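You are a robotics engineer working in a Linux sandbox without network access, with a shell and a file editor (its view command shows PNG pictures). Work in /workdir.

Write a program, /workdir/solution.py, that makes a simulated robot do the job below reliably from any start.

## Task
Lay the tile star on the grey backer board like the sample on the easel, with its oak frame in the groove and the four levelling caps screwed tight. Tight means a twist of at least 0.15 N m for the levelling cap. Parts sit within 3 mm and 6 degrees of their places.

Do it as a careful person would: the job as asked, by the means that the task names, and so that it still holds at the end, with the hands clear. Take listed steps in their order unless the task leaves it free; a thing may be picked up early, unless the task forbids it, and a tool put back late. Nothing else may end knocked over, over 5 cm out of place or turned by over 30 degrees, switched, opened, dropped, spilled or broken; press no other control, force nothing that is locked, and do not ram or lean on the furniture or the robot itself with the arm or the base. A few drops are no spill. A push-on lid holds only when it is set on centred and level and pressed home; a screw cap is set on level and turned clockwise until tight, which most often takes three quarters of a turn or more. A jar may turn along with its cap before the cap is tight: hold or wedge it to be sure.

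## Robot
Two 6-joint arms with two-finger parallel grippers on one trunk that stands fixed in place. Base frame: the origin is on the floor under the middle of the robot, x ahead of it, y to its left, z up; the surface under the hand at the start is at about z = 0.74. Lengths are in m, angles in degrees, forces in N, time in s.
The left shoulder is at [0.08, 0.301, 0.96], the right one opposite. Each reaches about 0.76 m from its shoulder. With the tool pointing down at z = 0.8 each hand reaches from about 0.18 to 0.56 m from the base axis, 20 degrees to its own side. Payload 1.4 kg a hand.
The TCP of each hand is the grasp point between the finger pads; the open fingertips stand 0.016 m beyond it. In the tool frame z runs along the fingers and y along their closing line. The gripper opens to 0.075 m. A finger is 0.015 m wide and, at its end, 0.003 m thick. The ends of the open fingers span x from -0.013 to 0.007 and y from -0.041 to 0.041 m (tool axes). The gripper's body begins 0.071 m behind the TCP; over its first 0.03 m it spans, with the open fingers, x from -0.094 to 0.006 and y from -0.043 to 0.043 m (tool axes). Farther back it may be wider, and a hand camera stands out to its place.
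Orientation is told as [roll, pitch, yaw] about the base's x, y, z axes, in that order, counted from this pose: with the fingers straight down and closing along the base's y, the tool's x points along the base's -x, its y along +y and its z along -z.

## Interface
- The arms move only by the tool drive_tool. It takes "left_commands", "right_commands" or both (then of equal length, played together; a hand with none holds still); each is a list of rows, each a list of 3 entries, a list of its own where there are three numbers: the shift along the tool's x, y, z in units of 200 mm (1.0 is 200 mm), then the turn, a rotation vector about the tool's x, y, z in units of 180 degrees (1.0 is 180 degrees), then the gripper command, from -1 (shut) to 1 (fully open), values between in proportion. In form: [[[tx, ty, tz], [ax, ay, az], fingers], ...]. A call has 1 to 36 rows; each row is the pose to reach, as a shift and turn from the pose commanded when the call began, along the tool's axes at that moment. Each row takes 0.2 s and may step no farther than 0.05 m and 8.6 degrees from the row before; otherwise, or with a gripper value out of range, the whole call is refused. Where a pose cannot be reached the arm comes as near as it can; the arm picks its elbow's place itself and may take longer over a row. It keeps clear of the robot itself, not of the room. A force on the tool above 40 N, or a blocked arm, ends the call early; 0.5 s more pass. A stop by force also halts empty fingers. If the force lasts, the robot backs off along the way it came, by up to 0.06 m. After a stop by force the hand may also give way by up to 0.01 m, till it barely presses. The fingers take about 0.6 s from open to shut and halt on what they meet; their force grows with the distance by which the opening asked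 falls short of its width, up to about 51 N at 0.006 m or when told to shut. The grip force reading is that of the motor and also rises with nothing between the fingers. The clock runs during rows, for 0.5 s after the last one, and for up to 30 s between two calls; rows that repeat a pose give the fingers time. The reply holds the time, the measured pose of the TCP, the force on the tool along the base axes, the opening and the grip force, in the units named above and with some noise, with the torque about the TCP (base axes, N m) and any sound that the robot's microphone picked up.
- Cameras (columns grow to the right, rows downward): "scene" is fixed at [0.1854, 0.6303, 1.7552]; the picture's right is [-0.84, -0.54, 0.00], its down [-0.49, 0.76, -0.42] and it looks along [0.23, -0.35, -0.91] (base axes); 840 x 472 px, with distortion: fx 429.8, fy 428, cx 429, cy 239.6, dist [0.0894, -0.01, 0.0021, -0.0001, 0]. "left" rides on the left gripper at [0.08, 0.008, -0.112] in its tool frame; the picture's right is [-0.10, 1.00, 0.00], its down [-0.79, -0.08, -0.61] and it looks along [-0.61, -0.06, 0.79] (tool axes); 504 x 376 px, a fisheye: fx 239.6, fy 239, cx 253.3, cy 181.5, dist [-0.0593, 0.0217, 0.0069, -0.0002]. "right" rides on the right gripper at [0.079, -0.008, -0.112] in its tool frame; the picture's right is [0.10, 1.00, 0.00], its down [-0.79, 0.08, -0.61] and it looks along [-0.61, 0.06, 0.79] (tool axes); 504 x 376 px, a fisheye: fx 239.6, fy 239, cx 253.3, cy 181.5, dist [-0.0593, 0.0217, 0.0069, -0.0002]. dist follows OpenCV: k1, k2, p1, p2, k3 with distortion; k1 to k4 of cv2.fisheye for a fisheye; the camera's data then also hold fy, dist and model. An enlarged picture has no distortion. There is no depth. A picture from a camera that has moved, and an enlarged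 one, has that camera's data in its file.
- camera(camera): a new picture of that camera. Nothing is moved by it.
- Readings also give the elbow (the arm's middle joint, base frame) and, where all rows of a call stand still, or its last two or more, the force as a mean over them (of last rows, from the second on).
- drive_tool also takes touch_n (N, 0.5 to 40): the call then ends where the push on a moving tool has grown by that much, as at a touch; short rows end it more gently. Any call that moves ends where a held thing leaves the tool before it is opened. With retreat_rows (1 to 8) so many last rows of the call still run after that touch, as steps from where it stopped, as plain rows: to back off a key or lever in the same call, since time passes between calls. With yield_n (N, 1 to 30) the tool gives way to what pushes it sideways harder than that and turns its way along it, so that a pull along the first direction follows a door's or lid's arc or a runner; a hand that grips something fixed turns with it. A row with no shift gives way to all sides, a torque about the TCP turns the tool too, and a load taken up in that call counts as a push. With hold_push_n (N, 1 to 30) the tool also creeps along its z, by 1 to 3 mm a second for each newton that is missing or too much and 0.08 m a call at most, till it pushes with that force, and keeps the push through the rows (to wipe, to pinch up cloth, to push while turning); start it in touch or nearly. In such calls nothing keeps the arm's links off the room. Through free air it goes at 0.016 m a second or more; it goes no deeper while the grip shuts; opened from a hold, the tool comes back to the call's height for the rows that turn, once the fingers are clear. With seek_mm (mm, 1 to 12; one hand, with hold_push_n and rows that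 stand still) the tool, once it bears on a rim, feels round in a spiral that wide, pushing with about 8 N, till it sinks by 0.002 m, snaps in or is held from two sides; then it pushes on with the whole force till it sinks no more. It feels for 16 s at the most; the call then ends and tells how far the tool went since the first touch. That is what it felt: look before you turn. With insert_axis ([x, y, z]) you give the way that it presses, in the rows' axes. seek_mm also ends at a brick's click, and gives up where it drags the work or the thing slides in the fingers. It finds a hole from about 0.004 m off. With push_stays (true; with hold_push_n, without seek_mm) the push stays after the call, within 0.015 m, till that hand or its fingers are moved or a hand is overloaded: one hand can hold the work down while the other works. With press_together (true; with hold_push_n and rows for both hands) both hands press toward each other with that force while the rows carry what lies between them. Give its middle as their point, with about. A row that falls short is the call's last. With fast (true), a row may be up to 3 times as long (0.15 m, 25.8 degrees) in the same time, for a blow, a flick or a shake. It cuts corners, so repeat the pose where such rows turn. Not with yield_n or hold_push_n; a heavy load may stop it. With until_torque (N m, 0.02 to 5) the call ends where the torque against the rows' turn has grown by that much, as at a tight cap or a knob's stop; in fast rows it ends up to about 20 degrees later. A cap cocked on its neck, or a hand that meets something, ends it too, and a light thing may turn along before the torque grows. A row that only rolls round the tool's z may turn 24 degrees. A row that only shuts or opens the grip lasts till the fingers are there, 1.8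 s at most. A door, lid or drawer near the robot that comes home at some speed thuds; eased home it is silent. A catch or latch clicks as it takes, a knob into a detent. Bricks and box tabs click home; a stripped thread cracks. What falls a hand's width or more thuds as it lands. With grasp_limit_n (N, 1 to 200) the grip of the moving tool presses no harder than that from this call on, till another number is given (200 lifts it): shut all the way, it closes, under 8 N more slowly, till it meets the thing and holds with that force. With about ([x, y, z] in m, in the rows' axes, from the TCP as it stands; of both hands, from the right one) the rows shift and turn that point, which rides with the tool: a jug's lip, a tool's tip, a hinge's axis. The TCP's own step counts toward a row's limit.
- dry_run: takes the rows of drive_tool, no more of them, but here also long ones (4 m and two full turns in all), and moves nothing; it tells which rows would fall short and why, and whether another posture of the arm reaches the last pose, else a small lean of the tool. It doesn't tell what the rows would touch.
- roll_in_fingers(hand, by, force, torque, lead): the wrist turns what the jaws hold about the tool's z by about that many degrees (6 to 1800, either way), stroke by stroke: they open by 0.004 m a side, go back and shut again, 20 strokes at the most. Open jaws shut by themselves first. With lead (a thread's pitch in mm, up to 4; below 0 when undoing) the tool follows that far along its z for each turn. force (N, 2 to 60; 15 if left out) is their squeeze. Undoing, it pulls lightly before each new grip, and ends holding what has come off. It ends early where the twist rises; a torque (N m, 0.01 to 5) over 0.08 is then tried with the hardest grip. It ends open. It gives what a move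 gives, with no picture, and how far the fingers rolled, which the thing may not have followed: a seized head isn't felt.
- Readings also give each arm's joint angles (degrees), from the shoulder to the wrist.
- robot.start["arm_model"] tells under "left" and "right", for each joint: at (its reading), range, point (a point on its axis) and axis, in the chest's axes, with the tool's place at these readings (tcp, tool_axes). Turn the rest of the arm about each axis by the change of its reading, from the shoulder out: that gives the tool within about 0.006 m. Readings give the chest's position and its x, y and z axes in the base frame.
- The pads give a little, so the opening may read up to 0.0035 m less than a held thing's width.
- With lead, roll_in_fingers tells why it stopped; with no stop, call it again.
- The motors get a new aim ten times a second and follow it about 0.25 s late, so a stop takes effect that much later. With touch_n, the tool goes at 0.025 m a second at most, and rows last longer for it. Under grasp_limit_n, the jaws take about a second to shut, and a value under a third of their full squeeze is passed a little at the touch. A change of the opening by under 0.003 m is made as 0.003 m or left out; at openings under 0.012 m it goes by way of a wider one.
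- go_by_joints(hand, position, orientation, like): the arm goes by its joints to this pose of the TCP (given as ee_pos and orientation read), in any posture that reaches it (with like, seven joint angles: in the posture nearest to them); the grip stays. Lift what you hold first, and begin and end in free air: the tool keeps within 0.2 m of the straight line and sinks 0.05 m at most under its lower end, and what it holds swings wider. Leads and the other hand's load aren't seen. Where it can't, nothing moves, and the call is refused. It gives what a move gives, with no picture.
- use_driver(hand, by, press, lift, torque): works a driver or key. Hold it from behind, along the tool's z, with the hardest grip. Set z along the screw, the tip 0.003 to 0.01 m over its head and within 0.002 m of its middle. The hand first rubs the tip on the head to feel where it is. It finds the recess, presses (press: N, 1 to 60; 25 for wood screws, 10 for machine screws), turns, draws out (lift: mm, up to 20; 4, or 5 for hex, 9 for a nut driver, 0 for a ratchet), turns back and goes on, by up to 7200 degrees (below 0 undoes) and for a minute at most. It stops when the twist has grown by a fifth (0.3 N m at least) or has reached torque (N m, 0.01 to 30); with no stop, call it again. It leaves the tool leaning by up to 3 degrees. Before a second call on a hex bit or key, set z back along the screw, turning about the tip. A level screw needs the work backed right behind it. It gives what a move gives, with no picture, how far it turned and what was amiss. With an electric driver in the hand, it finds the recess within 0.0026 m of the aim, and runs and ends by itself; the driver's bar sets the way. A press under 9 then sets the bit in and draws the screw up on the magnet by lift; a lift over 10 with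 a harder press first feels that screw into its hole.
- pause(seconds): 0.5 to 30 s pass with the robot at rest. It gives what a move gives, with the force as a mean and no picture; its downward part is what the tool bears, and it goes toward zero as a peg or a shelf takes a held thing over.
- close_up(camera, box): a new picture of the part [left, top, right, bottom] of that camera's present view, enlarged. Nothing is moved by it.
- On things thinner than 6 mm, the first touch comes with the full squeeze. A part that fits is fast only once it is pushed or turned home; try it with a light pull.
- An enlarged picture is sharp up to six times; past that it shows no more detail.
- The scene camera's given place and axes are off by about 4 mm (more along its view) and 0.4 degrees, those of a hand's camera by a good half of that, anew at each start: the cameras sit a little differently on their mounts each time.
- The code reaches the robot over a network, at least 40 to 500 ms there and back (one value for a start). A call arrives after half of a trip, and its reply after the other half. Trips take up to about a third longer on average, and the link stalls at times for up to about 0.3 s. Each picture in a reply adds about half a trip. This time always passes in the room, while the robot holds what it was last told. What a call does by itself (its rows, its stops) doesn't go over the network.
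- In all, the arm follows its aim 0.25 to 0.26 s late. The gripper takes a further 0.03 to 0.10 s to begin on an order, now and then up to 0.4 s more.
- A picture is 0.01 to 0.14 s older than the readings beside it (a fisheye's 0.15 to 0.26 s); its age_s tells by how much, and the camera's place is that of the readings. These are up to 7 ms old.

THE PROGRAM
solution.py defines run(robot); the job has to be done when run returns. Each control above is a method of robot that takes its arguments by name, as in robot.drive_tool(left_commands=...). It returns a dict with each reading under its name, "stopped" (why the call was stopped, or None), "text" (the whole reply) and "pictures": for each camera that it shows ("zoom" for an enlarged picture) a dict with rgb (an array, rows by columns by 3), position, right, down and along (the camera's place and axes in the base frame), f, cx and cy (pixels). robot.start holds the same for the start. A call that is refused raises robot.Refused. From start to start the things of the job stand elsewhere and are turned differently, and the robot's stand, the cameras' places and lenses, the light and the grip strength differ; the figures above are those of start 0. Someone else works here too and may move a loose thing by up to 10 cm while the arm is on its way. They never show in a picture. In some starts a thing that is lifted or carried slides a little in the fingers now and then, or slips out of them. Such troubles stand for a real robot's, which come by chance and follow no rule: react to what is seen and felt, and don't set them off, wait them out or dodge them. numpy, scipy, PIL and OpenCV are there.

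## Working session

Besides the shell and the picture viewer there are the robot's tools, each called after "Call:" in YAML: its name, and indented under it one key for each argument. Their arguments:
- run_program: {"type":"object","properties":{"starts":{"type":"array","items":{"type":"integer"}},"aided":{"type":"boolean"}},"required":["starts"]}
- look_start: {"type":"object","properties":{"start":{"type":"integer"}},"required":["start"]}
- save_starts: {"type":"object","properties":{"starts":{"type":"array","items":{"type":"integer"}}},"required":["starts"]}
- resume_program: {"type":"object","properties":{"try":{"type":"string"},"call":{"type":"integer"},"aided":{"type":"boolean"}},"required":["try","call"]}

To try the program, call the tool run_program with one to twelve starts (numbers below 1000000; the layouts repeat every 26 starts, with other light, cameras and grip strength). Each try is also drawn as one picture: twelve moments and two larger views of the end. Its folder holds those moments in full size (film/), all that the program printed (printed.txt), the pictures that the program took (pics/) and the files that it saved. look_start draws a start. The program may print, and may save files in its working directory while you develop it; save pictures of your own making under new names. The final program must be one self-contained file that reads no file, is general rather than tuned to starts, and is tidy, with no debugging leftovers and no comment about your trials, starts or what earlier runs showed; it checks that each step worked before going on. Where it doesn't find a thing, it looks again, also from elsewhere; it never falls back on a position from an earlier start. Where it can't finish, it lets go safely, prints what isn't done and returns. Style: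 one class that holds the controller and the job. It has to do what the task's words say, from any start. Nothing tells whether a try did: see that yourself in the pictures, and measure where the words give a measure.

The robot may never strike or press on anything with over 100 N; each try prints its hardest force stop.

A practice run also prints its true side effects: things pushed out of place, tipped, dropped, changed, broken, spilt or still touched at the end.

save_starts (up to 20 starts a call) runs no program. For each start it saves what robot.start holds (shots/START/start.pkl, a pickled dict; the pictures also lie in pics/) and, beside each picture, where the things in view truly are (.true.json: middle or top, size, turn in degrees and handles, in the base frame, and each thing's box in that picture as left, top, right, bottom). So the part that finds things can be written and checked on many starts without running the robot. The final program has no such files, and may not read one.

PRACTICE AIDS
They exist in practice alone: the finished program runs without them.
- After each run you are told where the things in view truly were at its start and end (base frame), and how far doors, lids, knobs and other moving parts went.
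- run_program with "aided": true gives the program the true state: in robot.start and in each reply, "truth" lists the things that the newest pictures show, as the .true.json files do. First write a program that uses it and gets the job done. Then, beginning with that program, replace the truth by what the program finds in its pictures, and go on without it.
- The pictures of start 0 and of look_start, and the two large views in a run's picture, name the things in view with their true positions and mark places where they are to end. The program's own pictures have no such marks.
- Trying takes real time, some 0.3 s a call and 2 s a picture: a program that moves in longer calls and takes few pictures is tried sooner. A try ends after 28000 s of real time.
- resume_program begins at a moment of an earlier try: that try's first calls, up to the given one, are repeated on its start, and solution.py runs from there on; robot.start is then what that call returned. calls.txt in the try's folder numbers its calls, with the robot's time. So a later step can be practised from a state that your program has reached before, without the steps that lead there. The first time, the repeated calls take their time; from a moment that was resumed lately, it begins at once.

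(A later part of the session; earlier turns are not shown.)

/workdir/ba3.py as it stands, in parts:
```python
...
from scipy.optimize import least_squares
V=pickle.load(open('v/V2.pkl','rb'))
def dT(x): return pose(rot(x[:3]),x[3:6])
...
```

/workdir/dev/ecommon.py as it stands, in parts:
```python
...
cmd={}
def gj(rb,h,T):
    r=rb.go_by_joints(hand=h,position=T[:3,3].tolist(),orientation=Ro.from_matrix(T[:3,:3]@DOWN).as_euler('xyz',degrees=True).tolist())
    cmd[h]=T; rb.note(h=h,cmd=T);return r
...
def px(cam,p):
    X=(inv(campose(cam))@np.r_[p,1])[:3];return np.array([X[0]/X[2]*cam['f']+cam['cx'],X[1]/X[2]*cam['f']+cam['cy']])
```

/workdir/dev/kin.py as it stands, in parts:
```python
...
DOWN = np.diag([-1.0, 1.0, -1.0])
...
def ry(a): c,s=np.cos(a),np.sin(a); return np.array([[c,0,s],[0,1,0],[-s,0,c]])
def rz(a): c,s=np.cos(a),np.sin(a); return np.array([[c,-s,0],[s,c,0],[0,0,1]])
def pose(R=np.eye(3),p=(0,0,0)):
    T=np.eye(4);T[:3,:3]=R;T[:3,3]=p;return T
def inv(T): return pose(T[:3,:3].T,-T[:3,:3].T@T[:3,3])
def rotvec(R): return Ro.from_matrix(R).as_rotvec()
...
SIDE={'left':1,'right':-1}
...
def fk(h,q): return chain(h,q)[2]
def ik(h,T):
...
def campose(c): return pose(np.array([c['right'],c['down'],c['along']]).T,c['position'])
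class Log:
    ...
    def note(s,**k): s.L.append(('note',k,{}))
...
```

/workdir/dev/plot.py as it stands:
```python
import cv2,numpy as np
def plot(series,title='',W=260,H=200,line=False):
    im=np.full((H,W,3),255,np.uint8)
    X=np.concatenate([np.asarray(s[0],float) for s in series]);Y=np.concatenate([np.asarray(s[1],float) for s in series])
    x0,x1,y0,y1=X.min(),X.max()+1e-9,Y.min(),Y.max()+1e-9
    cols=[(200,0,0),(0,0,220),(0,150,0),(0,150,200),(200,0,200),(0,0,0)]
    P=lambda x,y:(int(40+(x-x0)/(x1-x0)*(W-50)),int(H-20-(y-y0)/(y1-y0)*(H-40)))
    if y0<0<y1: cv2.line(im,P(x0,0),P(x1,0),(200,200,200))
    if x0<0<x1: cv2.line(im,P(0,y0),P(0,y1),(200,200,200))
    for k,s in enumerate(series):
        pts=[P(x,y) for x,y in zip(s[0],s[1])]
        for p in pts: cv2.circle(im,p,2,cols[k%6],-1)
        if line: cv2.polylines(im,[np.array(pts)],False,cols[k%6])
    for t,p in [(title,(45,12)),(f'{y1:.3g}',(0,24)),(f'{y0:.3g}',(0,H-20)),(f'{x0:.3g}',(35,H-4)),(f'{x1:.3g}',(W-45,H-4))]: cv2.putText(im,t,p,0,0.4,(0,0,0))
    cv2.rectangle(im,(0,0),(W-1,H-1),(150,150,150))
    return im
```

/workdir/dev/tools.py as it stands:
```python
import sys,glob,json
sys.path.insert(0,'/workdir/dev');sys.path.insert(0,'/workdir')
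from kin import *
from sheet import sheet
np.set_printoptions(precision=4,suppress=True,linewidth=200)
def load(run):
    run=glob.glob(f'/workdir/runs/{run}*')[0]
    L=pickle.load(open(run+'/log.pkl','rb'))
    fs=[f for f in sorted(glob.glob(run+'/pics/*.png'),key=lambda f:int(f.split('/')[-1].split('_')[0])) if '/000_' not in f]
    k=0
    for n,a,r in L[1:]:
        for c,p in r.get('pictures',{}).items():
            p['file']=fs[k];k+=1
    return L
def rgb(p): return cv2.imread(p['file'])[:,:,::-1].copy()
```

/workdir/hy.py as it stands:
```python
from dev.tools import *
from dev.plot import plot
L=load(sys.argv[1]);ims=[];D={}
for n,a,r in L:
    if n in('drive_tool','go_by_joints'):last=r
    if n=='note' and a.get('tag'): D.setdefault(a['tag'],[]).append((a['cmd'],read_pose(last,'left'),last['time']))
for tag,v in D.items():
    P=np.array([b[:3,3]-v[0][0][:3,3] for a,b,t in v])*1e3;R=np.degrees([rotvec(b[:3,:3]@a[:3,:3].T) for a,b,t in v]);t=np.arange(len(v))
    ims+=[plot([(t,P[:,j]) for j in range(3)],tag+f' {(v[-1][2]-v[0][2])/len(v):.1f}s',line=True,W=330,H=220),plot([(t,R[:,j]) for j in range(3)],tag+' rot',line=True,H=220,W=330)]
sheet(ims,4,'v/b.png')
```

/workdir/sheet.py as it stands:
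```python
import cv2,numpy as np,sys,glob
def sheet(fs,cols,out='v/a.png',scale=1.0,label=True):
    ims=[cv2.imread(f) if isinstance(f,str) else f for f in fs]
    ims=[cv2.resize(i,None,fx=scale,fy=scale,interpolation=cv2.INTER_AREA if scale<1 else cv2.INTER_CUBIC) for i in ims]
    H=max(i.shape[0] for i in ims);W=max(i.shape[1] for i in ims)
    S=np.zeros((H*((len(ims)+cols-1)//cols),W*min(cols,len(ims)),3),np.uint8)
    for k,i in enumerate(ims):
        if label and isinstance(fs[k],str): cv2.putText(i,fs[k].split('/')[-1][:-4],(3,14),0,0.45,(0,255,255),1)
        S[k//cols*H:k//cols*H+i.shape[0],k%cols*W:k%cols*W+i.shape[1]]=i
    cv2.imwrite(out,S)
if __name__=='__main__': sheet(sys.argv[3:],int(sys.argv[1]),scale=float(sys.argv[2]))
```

Call:
run_program:
  starts: [11]

```text
start 11: the program ran to its end; ended at 196 s after 188 calls; force stops 0; side effects: none; picture: runs/007_start11/film.png
truly, at the start (base frame, m): blue and white tile middle [0.396, 0.045, 0.745], turned 141.0 degrees; green and white tile middle [0.403, -0.113, 0.745], turned -86.0 degrees; oak frame strip middle [0.593, 0.279, 0.752], turned -80.0 degrees; blue and white tile middle [0.392, 0.278, 0.745], turned -107.0 degrees; green and white tile middle [0.424, -0.422, 0.745], turned 167.0 degrees; oak frame strip middle [0.529, -0.313, 0.752], turned -84.0 degrees; blue and white tile middle [0.637, 0.453, 0.745], turned -26.0 degrees; green and white tile middle [0.64, -0.202, 0.745], turned -107.0 degrees; oak frame strip middle [0.765, 0.184, 0.752], turned 6.0 degrees; blue and white tile middle [0.469, 0.364, 0.745], turned 94.0 degrees; green and white tile middle [0.727, -0.247, 0.745], turned 21.0 degrees; oak frame strip middle [0.636, -0.369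, 0.752], turned 106.0 degrees; levelling cap middle [0.446, 0.132, 0.751], turned 97.0 degrees; levelling cap middle [0.425, -0.245, 0.751], turned 175.0 degrees; levelling cap middle [0.499, 0.233, 0.751], turned -127.0 degrees; levelling cap middle [0.38, -0.301, 0.751], turned -73.0 degrees
truly, at the end (base frame, m): blue and white tile middle [0.396, 0.045, 0.745], turned 141.0 degrees; green and white tile middle [0.403, -0.113, 0.745], turned -86.0 degrees; oak frame strip middle [0.593, 0.279, 0.752], turned -80.0 degrees; blue and white tile middle [0.392, 0.278, 0.745], turned -107.0 degrees; green and white tile middle [0.424, -0.422, 0.745], turned 167.0 degrees; oak frame strip middle [0.529, -0.313, 0.752], turned -84.0 degrees; blue and white tile middle [0.637, 0.453, 0.745], turned -26.0 degrees; green and white tile middle [0.64, -0.202, 0.745], turned -107.0 degrees; oak frame strip middle [0.765, 0.184, 0.752], turned 6.0 degrees; blue and white tile middle [0.469, 0.364, 0.745], turned 94.0 degrees; green and white tile middle [0.727, -0.247, 0.745], turned 21.0 degrees; oak frame strip middle [0.636, -0.369, 0.752], turned 106.0 degrees; levelling cap middle [0.446, 0.132, 0.751], turned 97.0 degrees; levelling cap middle [0.425, -0.245, 0.751], turned 175.0 degrees; levelling cap middle [0.499, 0.233, 0.751], turned -127.0 degrees; levelling cap middle [0.38, -0.301, 0.751], turned -73.0 degrees
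```

```bash
cd /workdir; python3 hy.py 007
```

```text
(no output)
```

View /workdir/v/b.png

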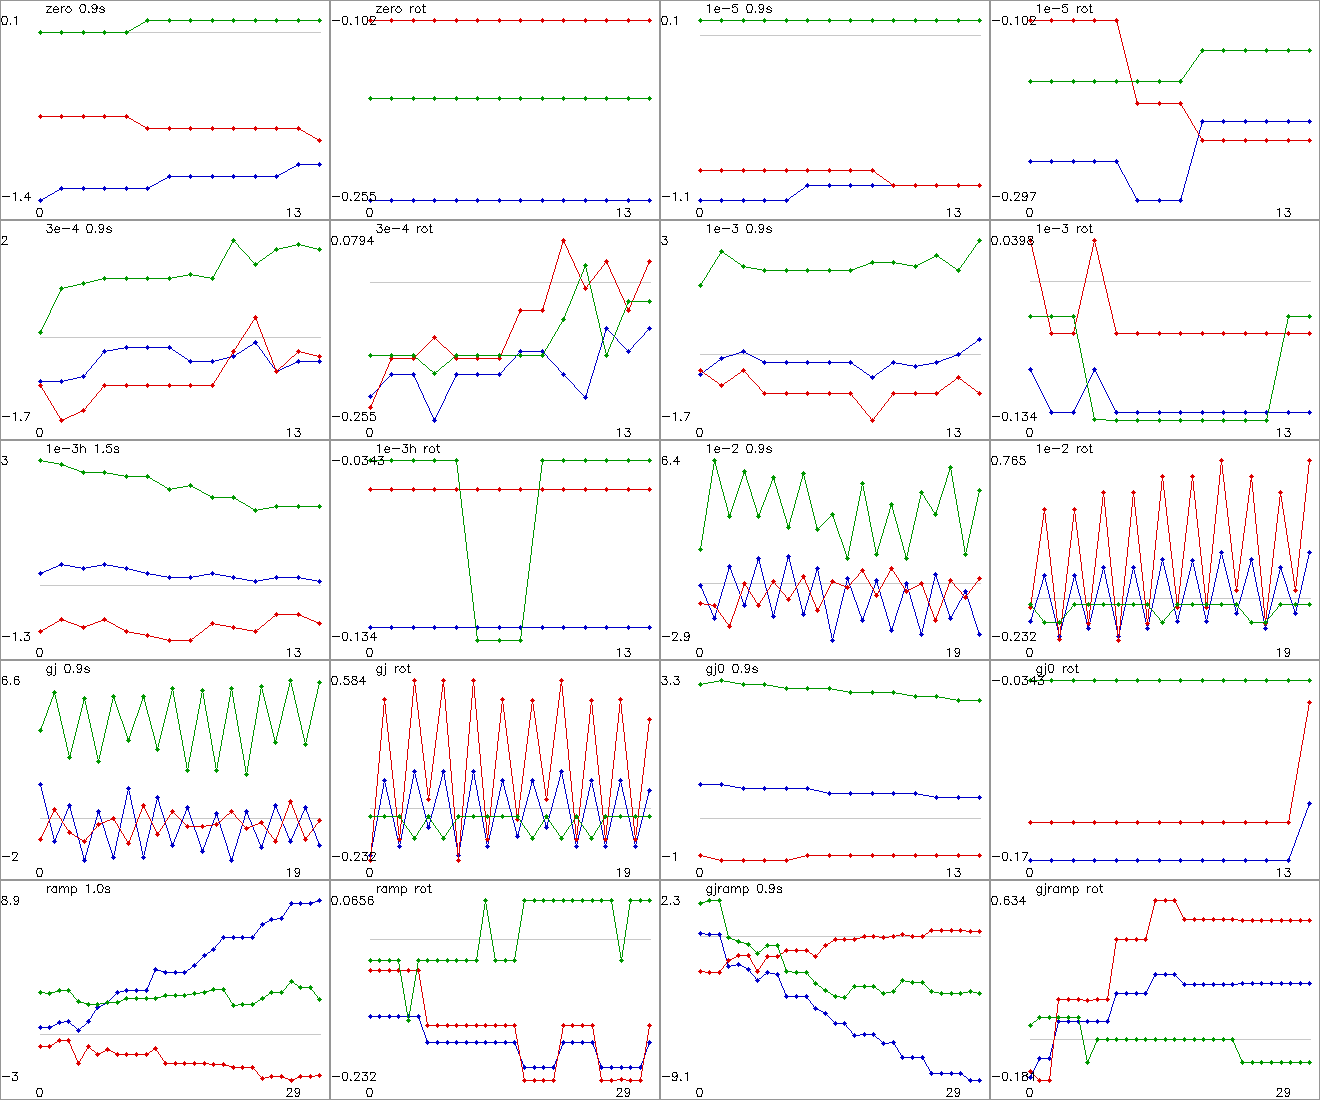

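```bash
cd /workdir; cat > ortho.py <<'EOF'
from dev.tools import *
V=[v for v in pickle.load(open('v/V2.pkl','rb')) if v['s']>8.1]
def proj(v,X):
    return np.stack([X[...,0]/X[...,2]*v['p']['f']+v['p']['cx'],X[...,1]/X[...,2]*v['p']['f']+v['p']['cy']],-1)
def tf(T,X): return X@T[:3,:3].T+T[:3,3]
ims=[]
a=np.arange(-160,161)*1e-4
for z in(0.003,0.004,0.005,0.006,0.010,0.022,0.024,0.026):
    acc=[]
    for v in V:
        for k in range(4):
            X=np.stack([*np.meshgrid(a+.03,a+.03),np.full((321,321),z)],-1)@rz(k*np.pi/2).T
            Xc=tf(v['T'],X);u=proj(v,Xc).astype(np.float32)
            if Xc[160,160,2]>0.25 or u.min()<0 or u.max()>503 or u[160,160,1]>300: continue
            acc.append(cv2.remap(v['im'],u[...,0],u[...,1],cv2.INTER_CUBIC))
    m=np.median(acc,0).astype(np.uint8)[:,:,::-1].copy()
    g=m.mean(2);p=g[:,250:275].mean(1);d=np.gradient(p);p2=g[150:170].mean(0);d2=np.gradient(p2)
    print(z,len(acc),'arm edges',(a[d.argmax()]*1e3+30).round(2),(a[d.argmin()]*1e3+30).round(2),d.max().round(1),d.min().round(1),'end',(a[250+d2[250:].argmin()]*1e3+30).round(2))
    for t in range(10,321,50): m[t,:8]=m[:8,t]=m[t,-8:]=m[-8:,t]=(0,0,255)
    cv2.putText(m,str(z),(10,25),0,.6,(0,0,255));ims.append(m)
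sheet(ims,4)
EOF
python3 ortho.py
```

```text
0.003 61 arm edges 28.1 32.4 10.3 -7.8 end 42.7
0.004 61 arm edges 28.3 32.6 10.3 -7.7 end 43.0
0.005 63 arm edges 28.8 32.5 8.8 -8.9 end 43.7
0.006 62 arm edges 29.0 32.5 9.1 -7.2 end 43.7
0.01 60 arm edges 24.8 36.2 1.6 -1.5 end 44.8
0.022 51 arm edges 14.5 45.0 1.5 -0.8 end 41.2
0.024 50 arm edges 41.0 43.9 1.0 -0.8 end 39.2
0.026 48 arm edges 14.0 15.2 0.6 -0.7 end 45.7
```

View /workdir/v/a.png

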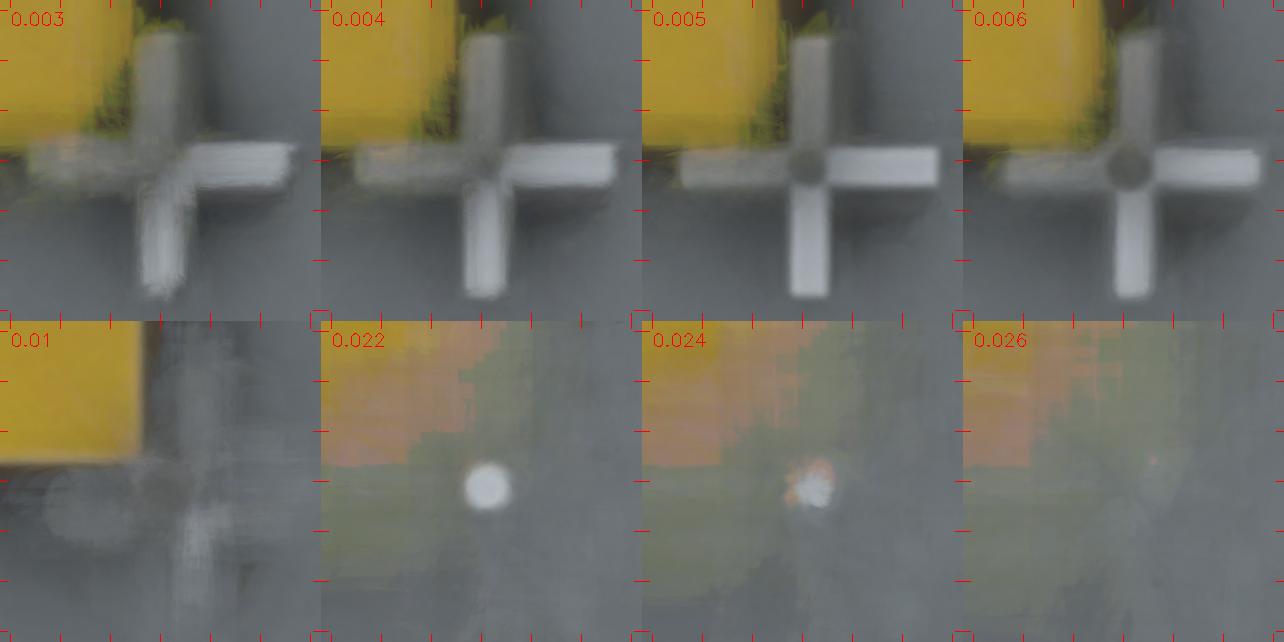

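```bash
cd /workdir; cat > g1.py <<'EOF'
from dev.tools import *
def ray(c,u):
    K=np.array([[c['f'],0,c['cx']],[0,c['fy'],c['cy']],[0,0,1]]);x=cv2.undistortPoints(np.array([[u]],float),K,np.array(c['dist']))[0,0]
    return np.array(c['position']),campose(c)[:3,:3]@np.r_[x,1]
def hit(s,u,z):
    o,d=ray(json.load(open(f'shots/{s}/pics/000_scene.json')),u);return (o+d*(z-o[2])/d[2]).round(3)
print([hit(0,u,.74) for u in[(156,290),(391,462),(628,67)]])
print([hit(1,u,.74) for u in[(956-840,292),(1142-840,452),(1430-840,155),(1275-840,75)]])
print([hit(6,u,.74) for u in[(133,335),(390,435),(552,160)]])
for z in(.86,.88,.9):
  print(z,[hit(0,u,z) for u in[(492,358),(606,428),(745,119),(655,86)]],[hit(4,u,z) for u in[(188,1087-944),(278,1075-944),(333,1372-944)]])
EOF
python3 g1.py
cat > dev/e4.py <<'EOF'
def go2(rb,T,g):
    n=1
    while True:
        Ts={h:[fk(h,ik(h,cmd[h])+(ik(h,T[h])-ik(h,cmd[h]))*i/n) for i in range(n+1)] for h in T}
        if all(np.linalg.norm(a[:3,3]-b[:3,3])<0.04 and np.linalg.norm(rotvec(a[:3,:3].T@b[:3,:3]))<np.radians(8) for h in T for a,b in zip(Ts[h],Ts[h][1:])): break
        n+=1
    r=rb.drive_tool(**{h+'_commands':[[(D[:3,3]/0.2).tolist(),(rotvec(D[:3,:3])/np.pi).tolist(),g] for D in [inv(cmd[h])@t for t in Ts[h][1:]+[T[h]]]] for h in T})
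    for h in T: cmd[h]=T[h];rb.note(h=h,cmd=T[h])
    if r['stopped']: print(r['stopped'])
def polar(h,az,rad,z,lean,spin=0):
    s=SIDE[h];a=np.radians(az*s)
    return pose(rz(a)@ry(-np.radians(lean))@rz(np.radians(spin*s))@DOWN,[0.06+rad*np.cos(a),0.3*s+rad*np.sin(a),z])
def main(rb):
    for h in SIDE: gj(rb,h,polar(h,25,0.28,0.96,0))
    go2(rb,{h:polar(h,30,0.27,0.96,-8,-15) for h in SIDE},1)
    sc=rb.start['pictures']['scene']
    U=np.array([px(sc,[x,y,z]) for x in(0.22,0.85) for y in(-0.65,0.6) for z in(0.74,)]);lo=np.clip(U.min(0),0,[839,471]);hi=np.clip(U.max(0),0,[839,471])
    rb.close_up(camera='scene',box=[int(v) for v in(*lo,*hi)])
    U=np.array([px(sc,[x,y,z]) for x in(0.62,0.85) for y in(-0.2,0.2) for z in(0.74,1.0)]);lo=np.clip(U.min(0),0,[839,471]);hi=np.clip(U.max(0),0,[839,471])
    rb.close_up(camera='scene',box=[int(v) for v in(*lo,*hi)])
    box=[100,0,405,250]
    for h in SIDE: rb.close_up(camera=h,box=box)
    go2(rb,{h:polar(h,5,0.44,0.95,8) for h in SIDE},1)
    for h in SIDE: rb.close_up(camera=h,box=box)
    for h in SIDE:
        for a in[(-25,0.30,0.96,-5,-25),(-28,0.46,0.95,10,10)]:
            go2(rb,{h:polar(h,*a)},1);rb.close_up(camera=h,box=box)
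        go2(rb,{h:polar(h,10,0.3,0.96,0)},1)
EOF
cat dev/kin.py dev/ecommon.py dev/e4.py > solution.py; python3 -c "
exec(open('solution.py').read())
for a in [(30,0.27,0.96,-8,-15),(5,0.44,0.95,8),(-25,0.30,0.96,-5,-25),(-28,0.46,0.95,10,10)]: print(np.degrees(ik('left',polar('left',*a))).round(),polar('left',*a)[:3,3])"
```

```text
[array([0.917, 0.7  , 0.74 ]), array([0.232, 0.703, 0.74 ]), array([ 0.242, -0.595,  0.74 ])]
[array([0.987, 0.648, 0.74 ]), array([0.28 , 0.641, 0.74 ]), array([ 0.296, -0.647,  0.74 ]), array([ 0.976, -0.679,  0.74 ])]
[array([1.015, 0.658, 0.74 ]), array([0.321, 0.668, 0.74 ]), array([ 0.361, -0.666,  0.74 ])]
0.86 [array([0.16 , 0.435, 0.86 ]), array([-0.077,  0.429,  0.86 ]), array([-0.075, -0.429,  0.86 ]), array([ 0.149, -0.423,  0.86 ])] [array([-0.077,  0.455,  0.86 ]), array([0.169, 0.432, 0.86 ]), array([ 0.161, -0.436,  0.86 ])]
0.88 [array([0.16, 0.44, 0.88]), array([-0.071,  0.434,  0.88 ]), array([-0.07 , -0.406,  0.88 ]), array([ 0.15 , -0.399,  0.88 ])] [array([-0.069,  0.43 ,  0.88 ]), array([0.171, 0.407, 0.88 ]), array([ 0.164, -0.441,  0.88 ])]
0.9 [array([0.161, 0.444, 0.9  ]), array([-0.065,  0.438,  0.9  ]), array([-0.064, -0.382,  0.9  ]), array([ 0.151, -0.376,  0.9  ])] [array([-0.061,  0.405,  0.9  ]), array([0.174, 0.383, 0.9  ]), array([ 0.166, -0.446,  0.9  ])]
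[ 28.  16.  92.  79.  -0. -13.] [0.29382686 0.435      0.96      ]
[ 5. 43. 51. 78. -0. -0.] [0.49832567 0.33834853 0.95      ]
[-28.  20.  87.  78.  -0. -22.] [0.33189234 0.17321452 0.96      ]
[-27.  48.  43.  79.  -0.   9.] [0.46615589 0.08404308 0.95      ]
```

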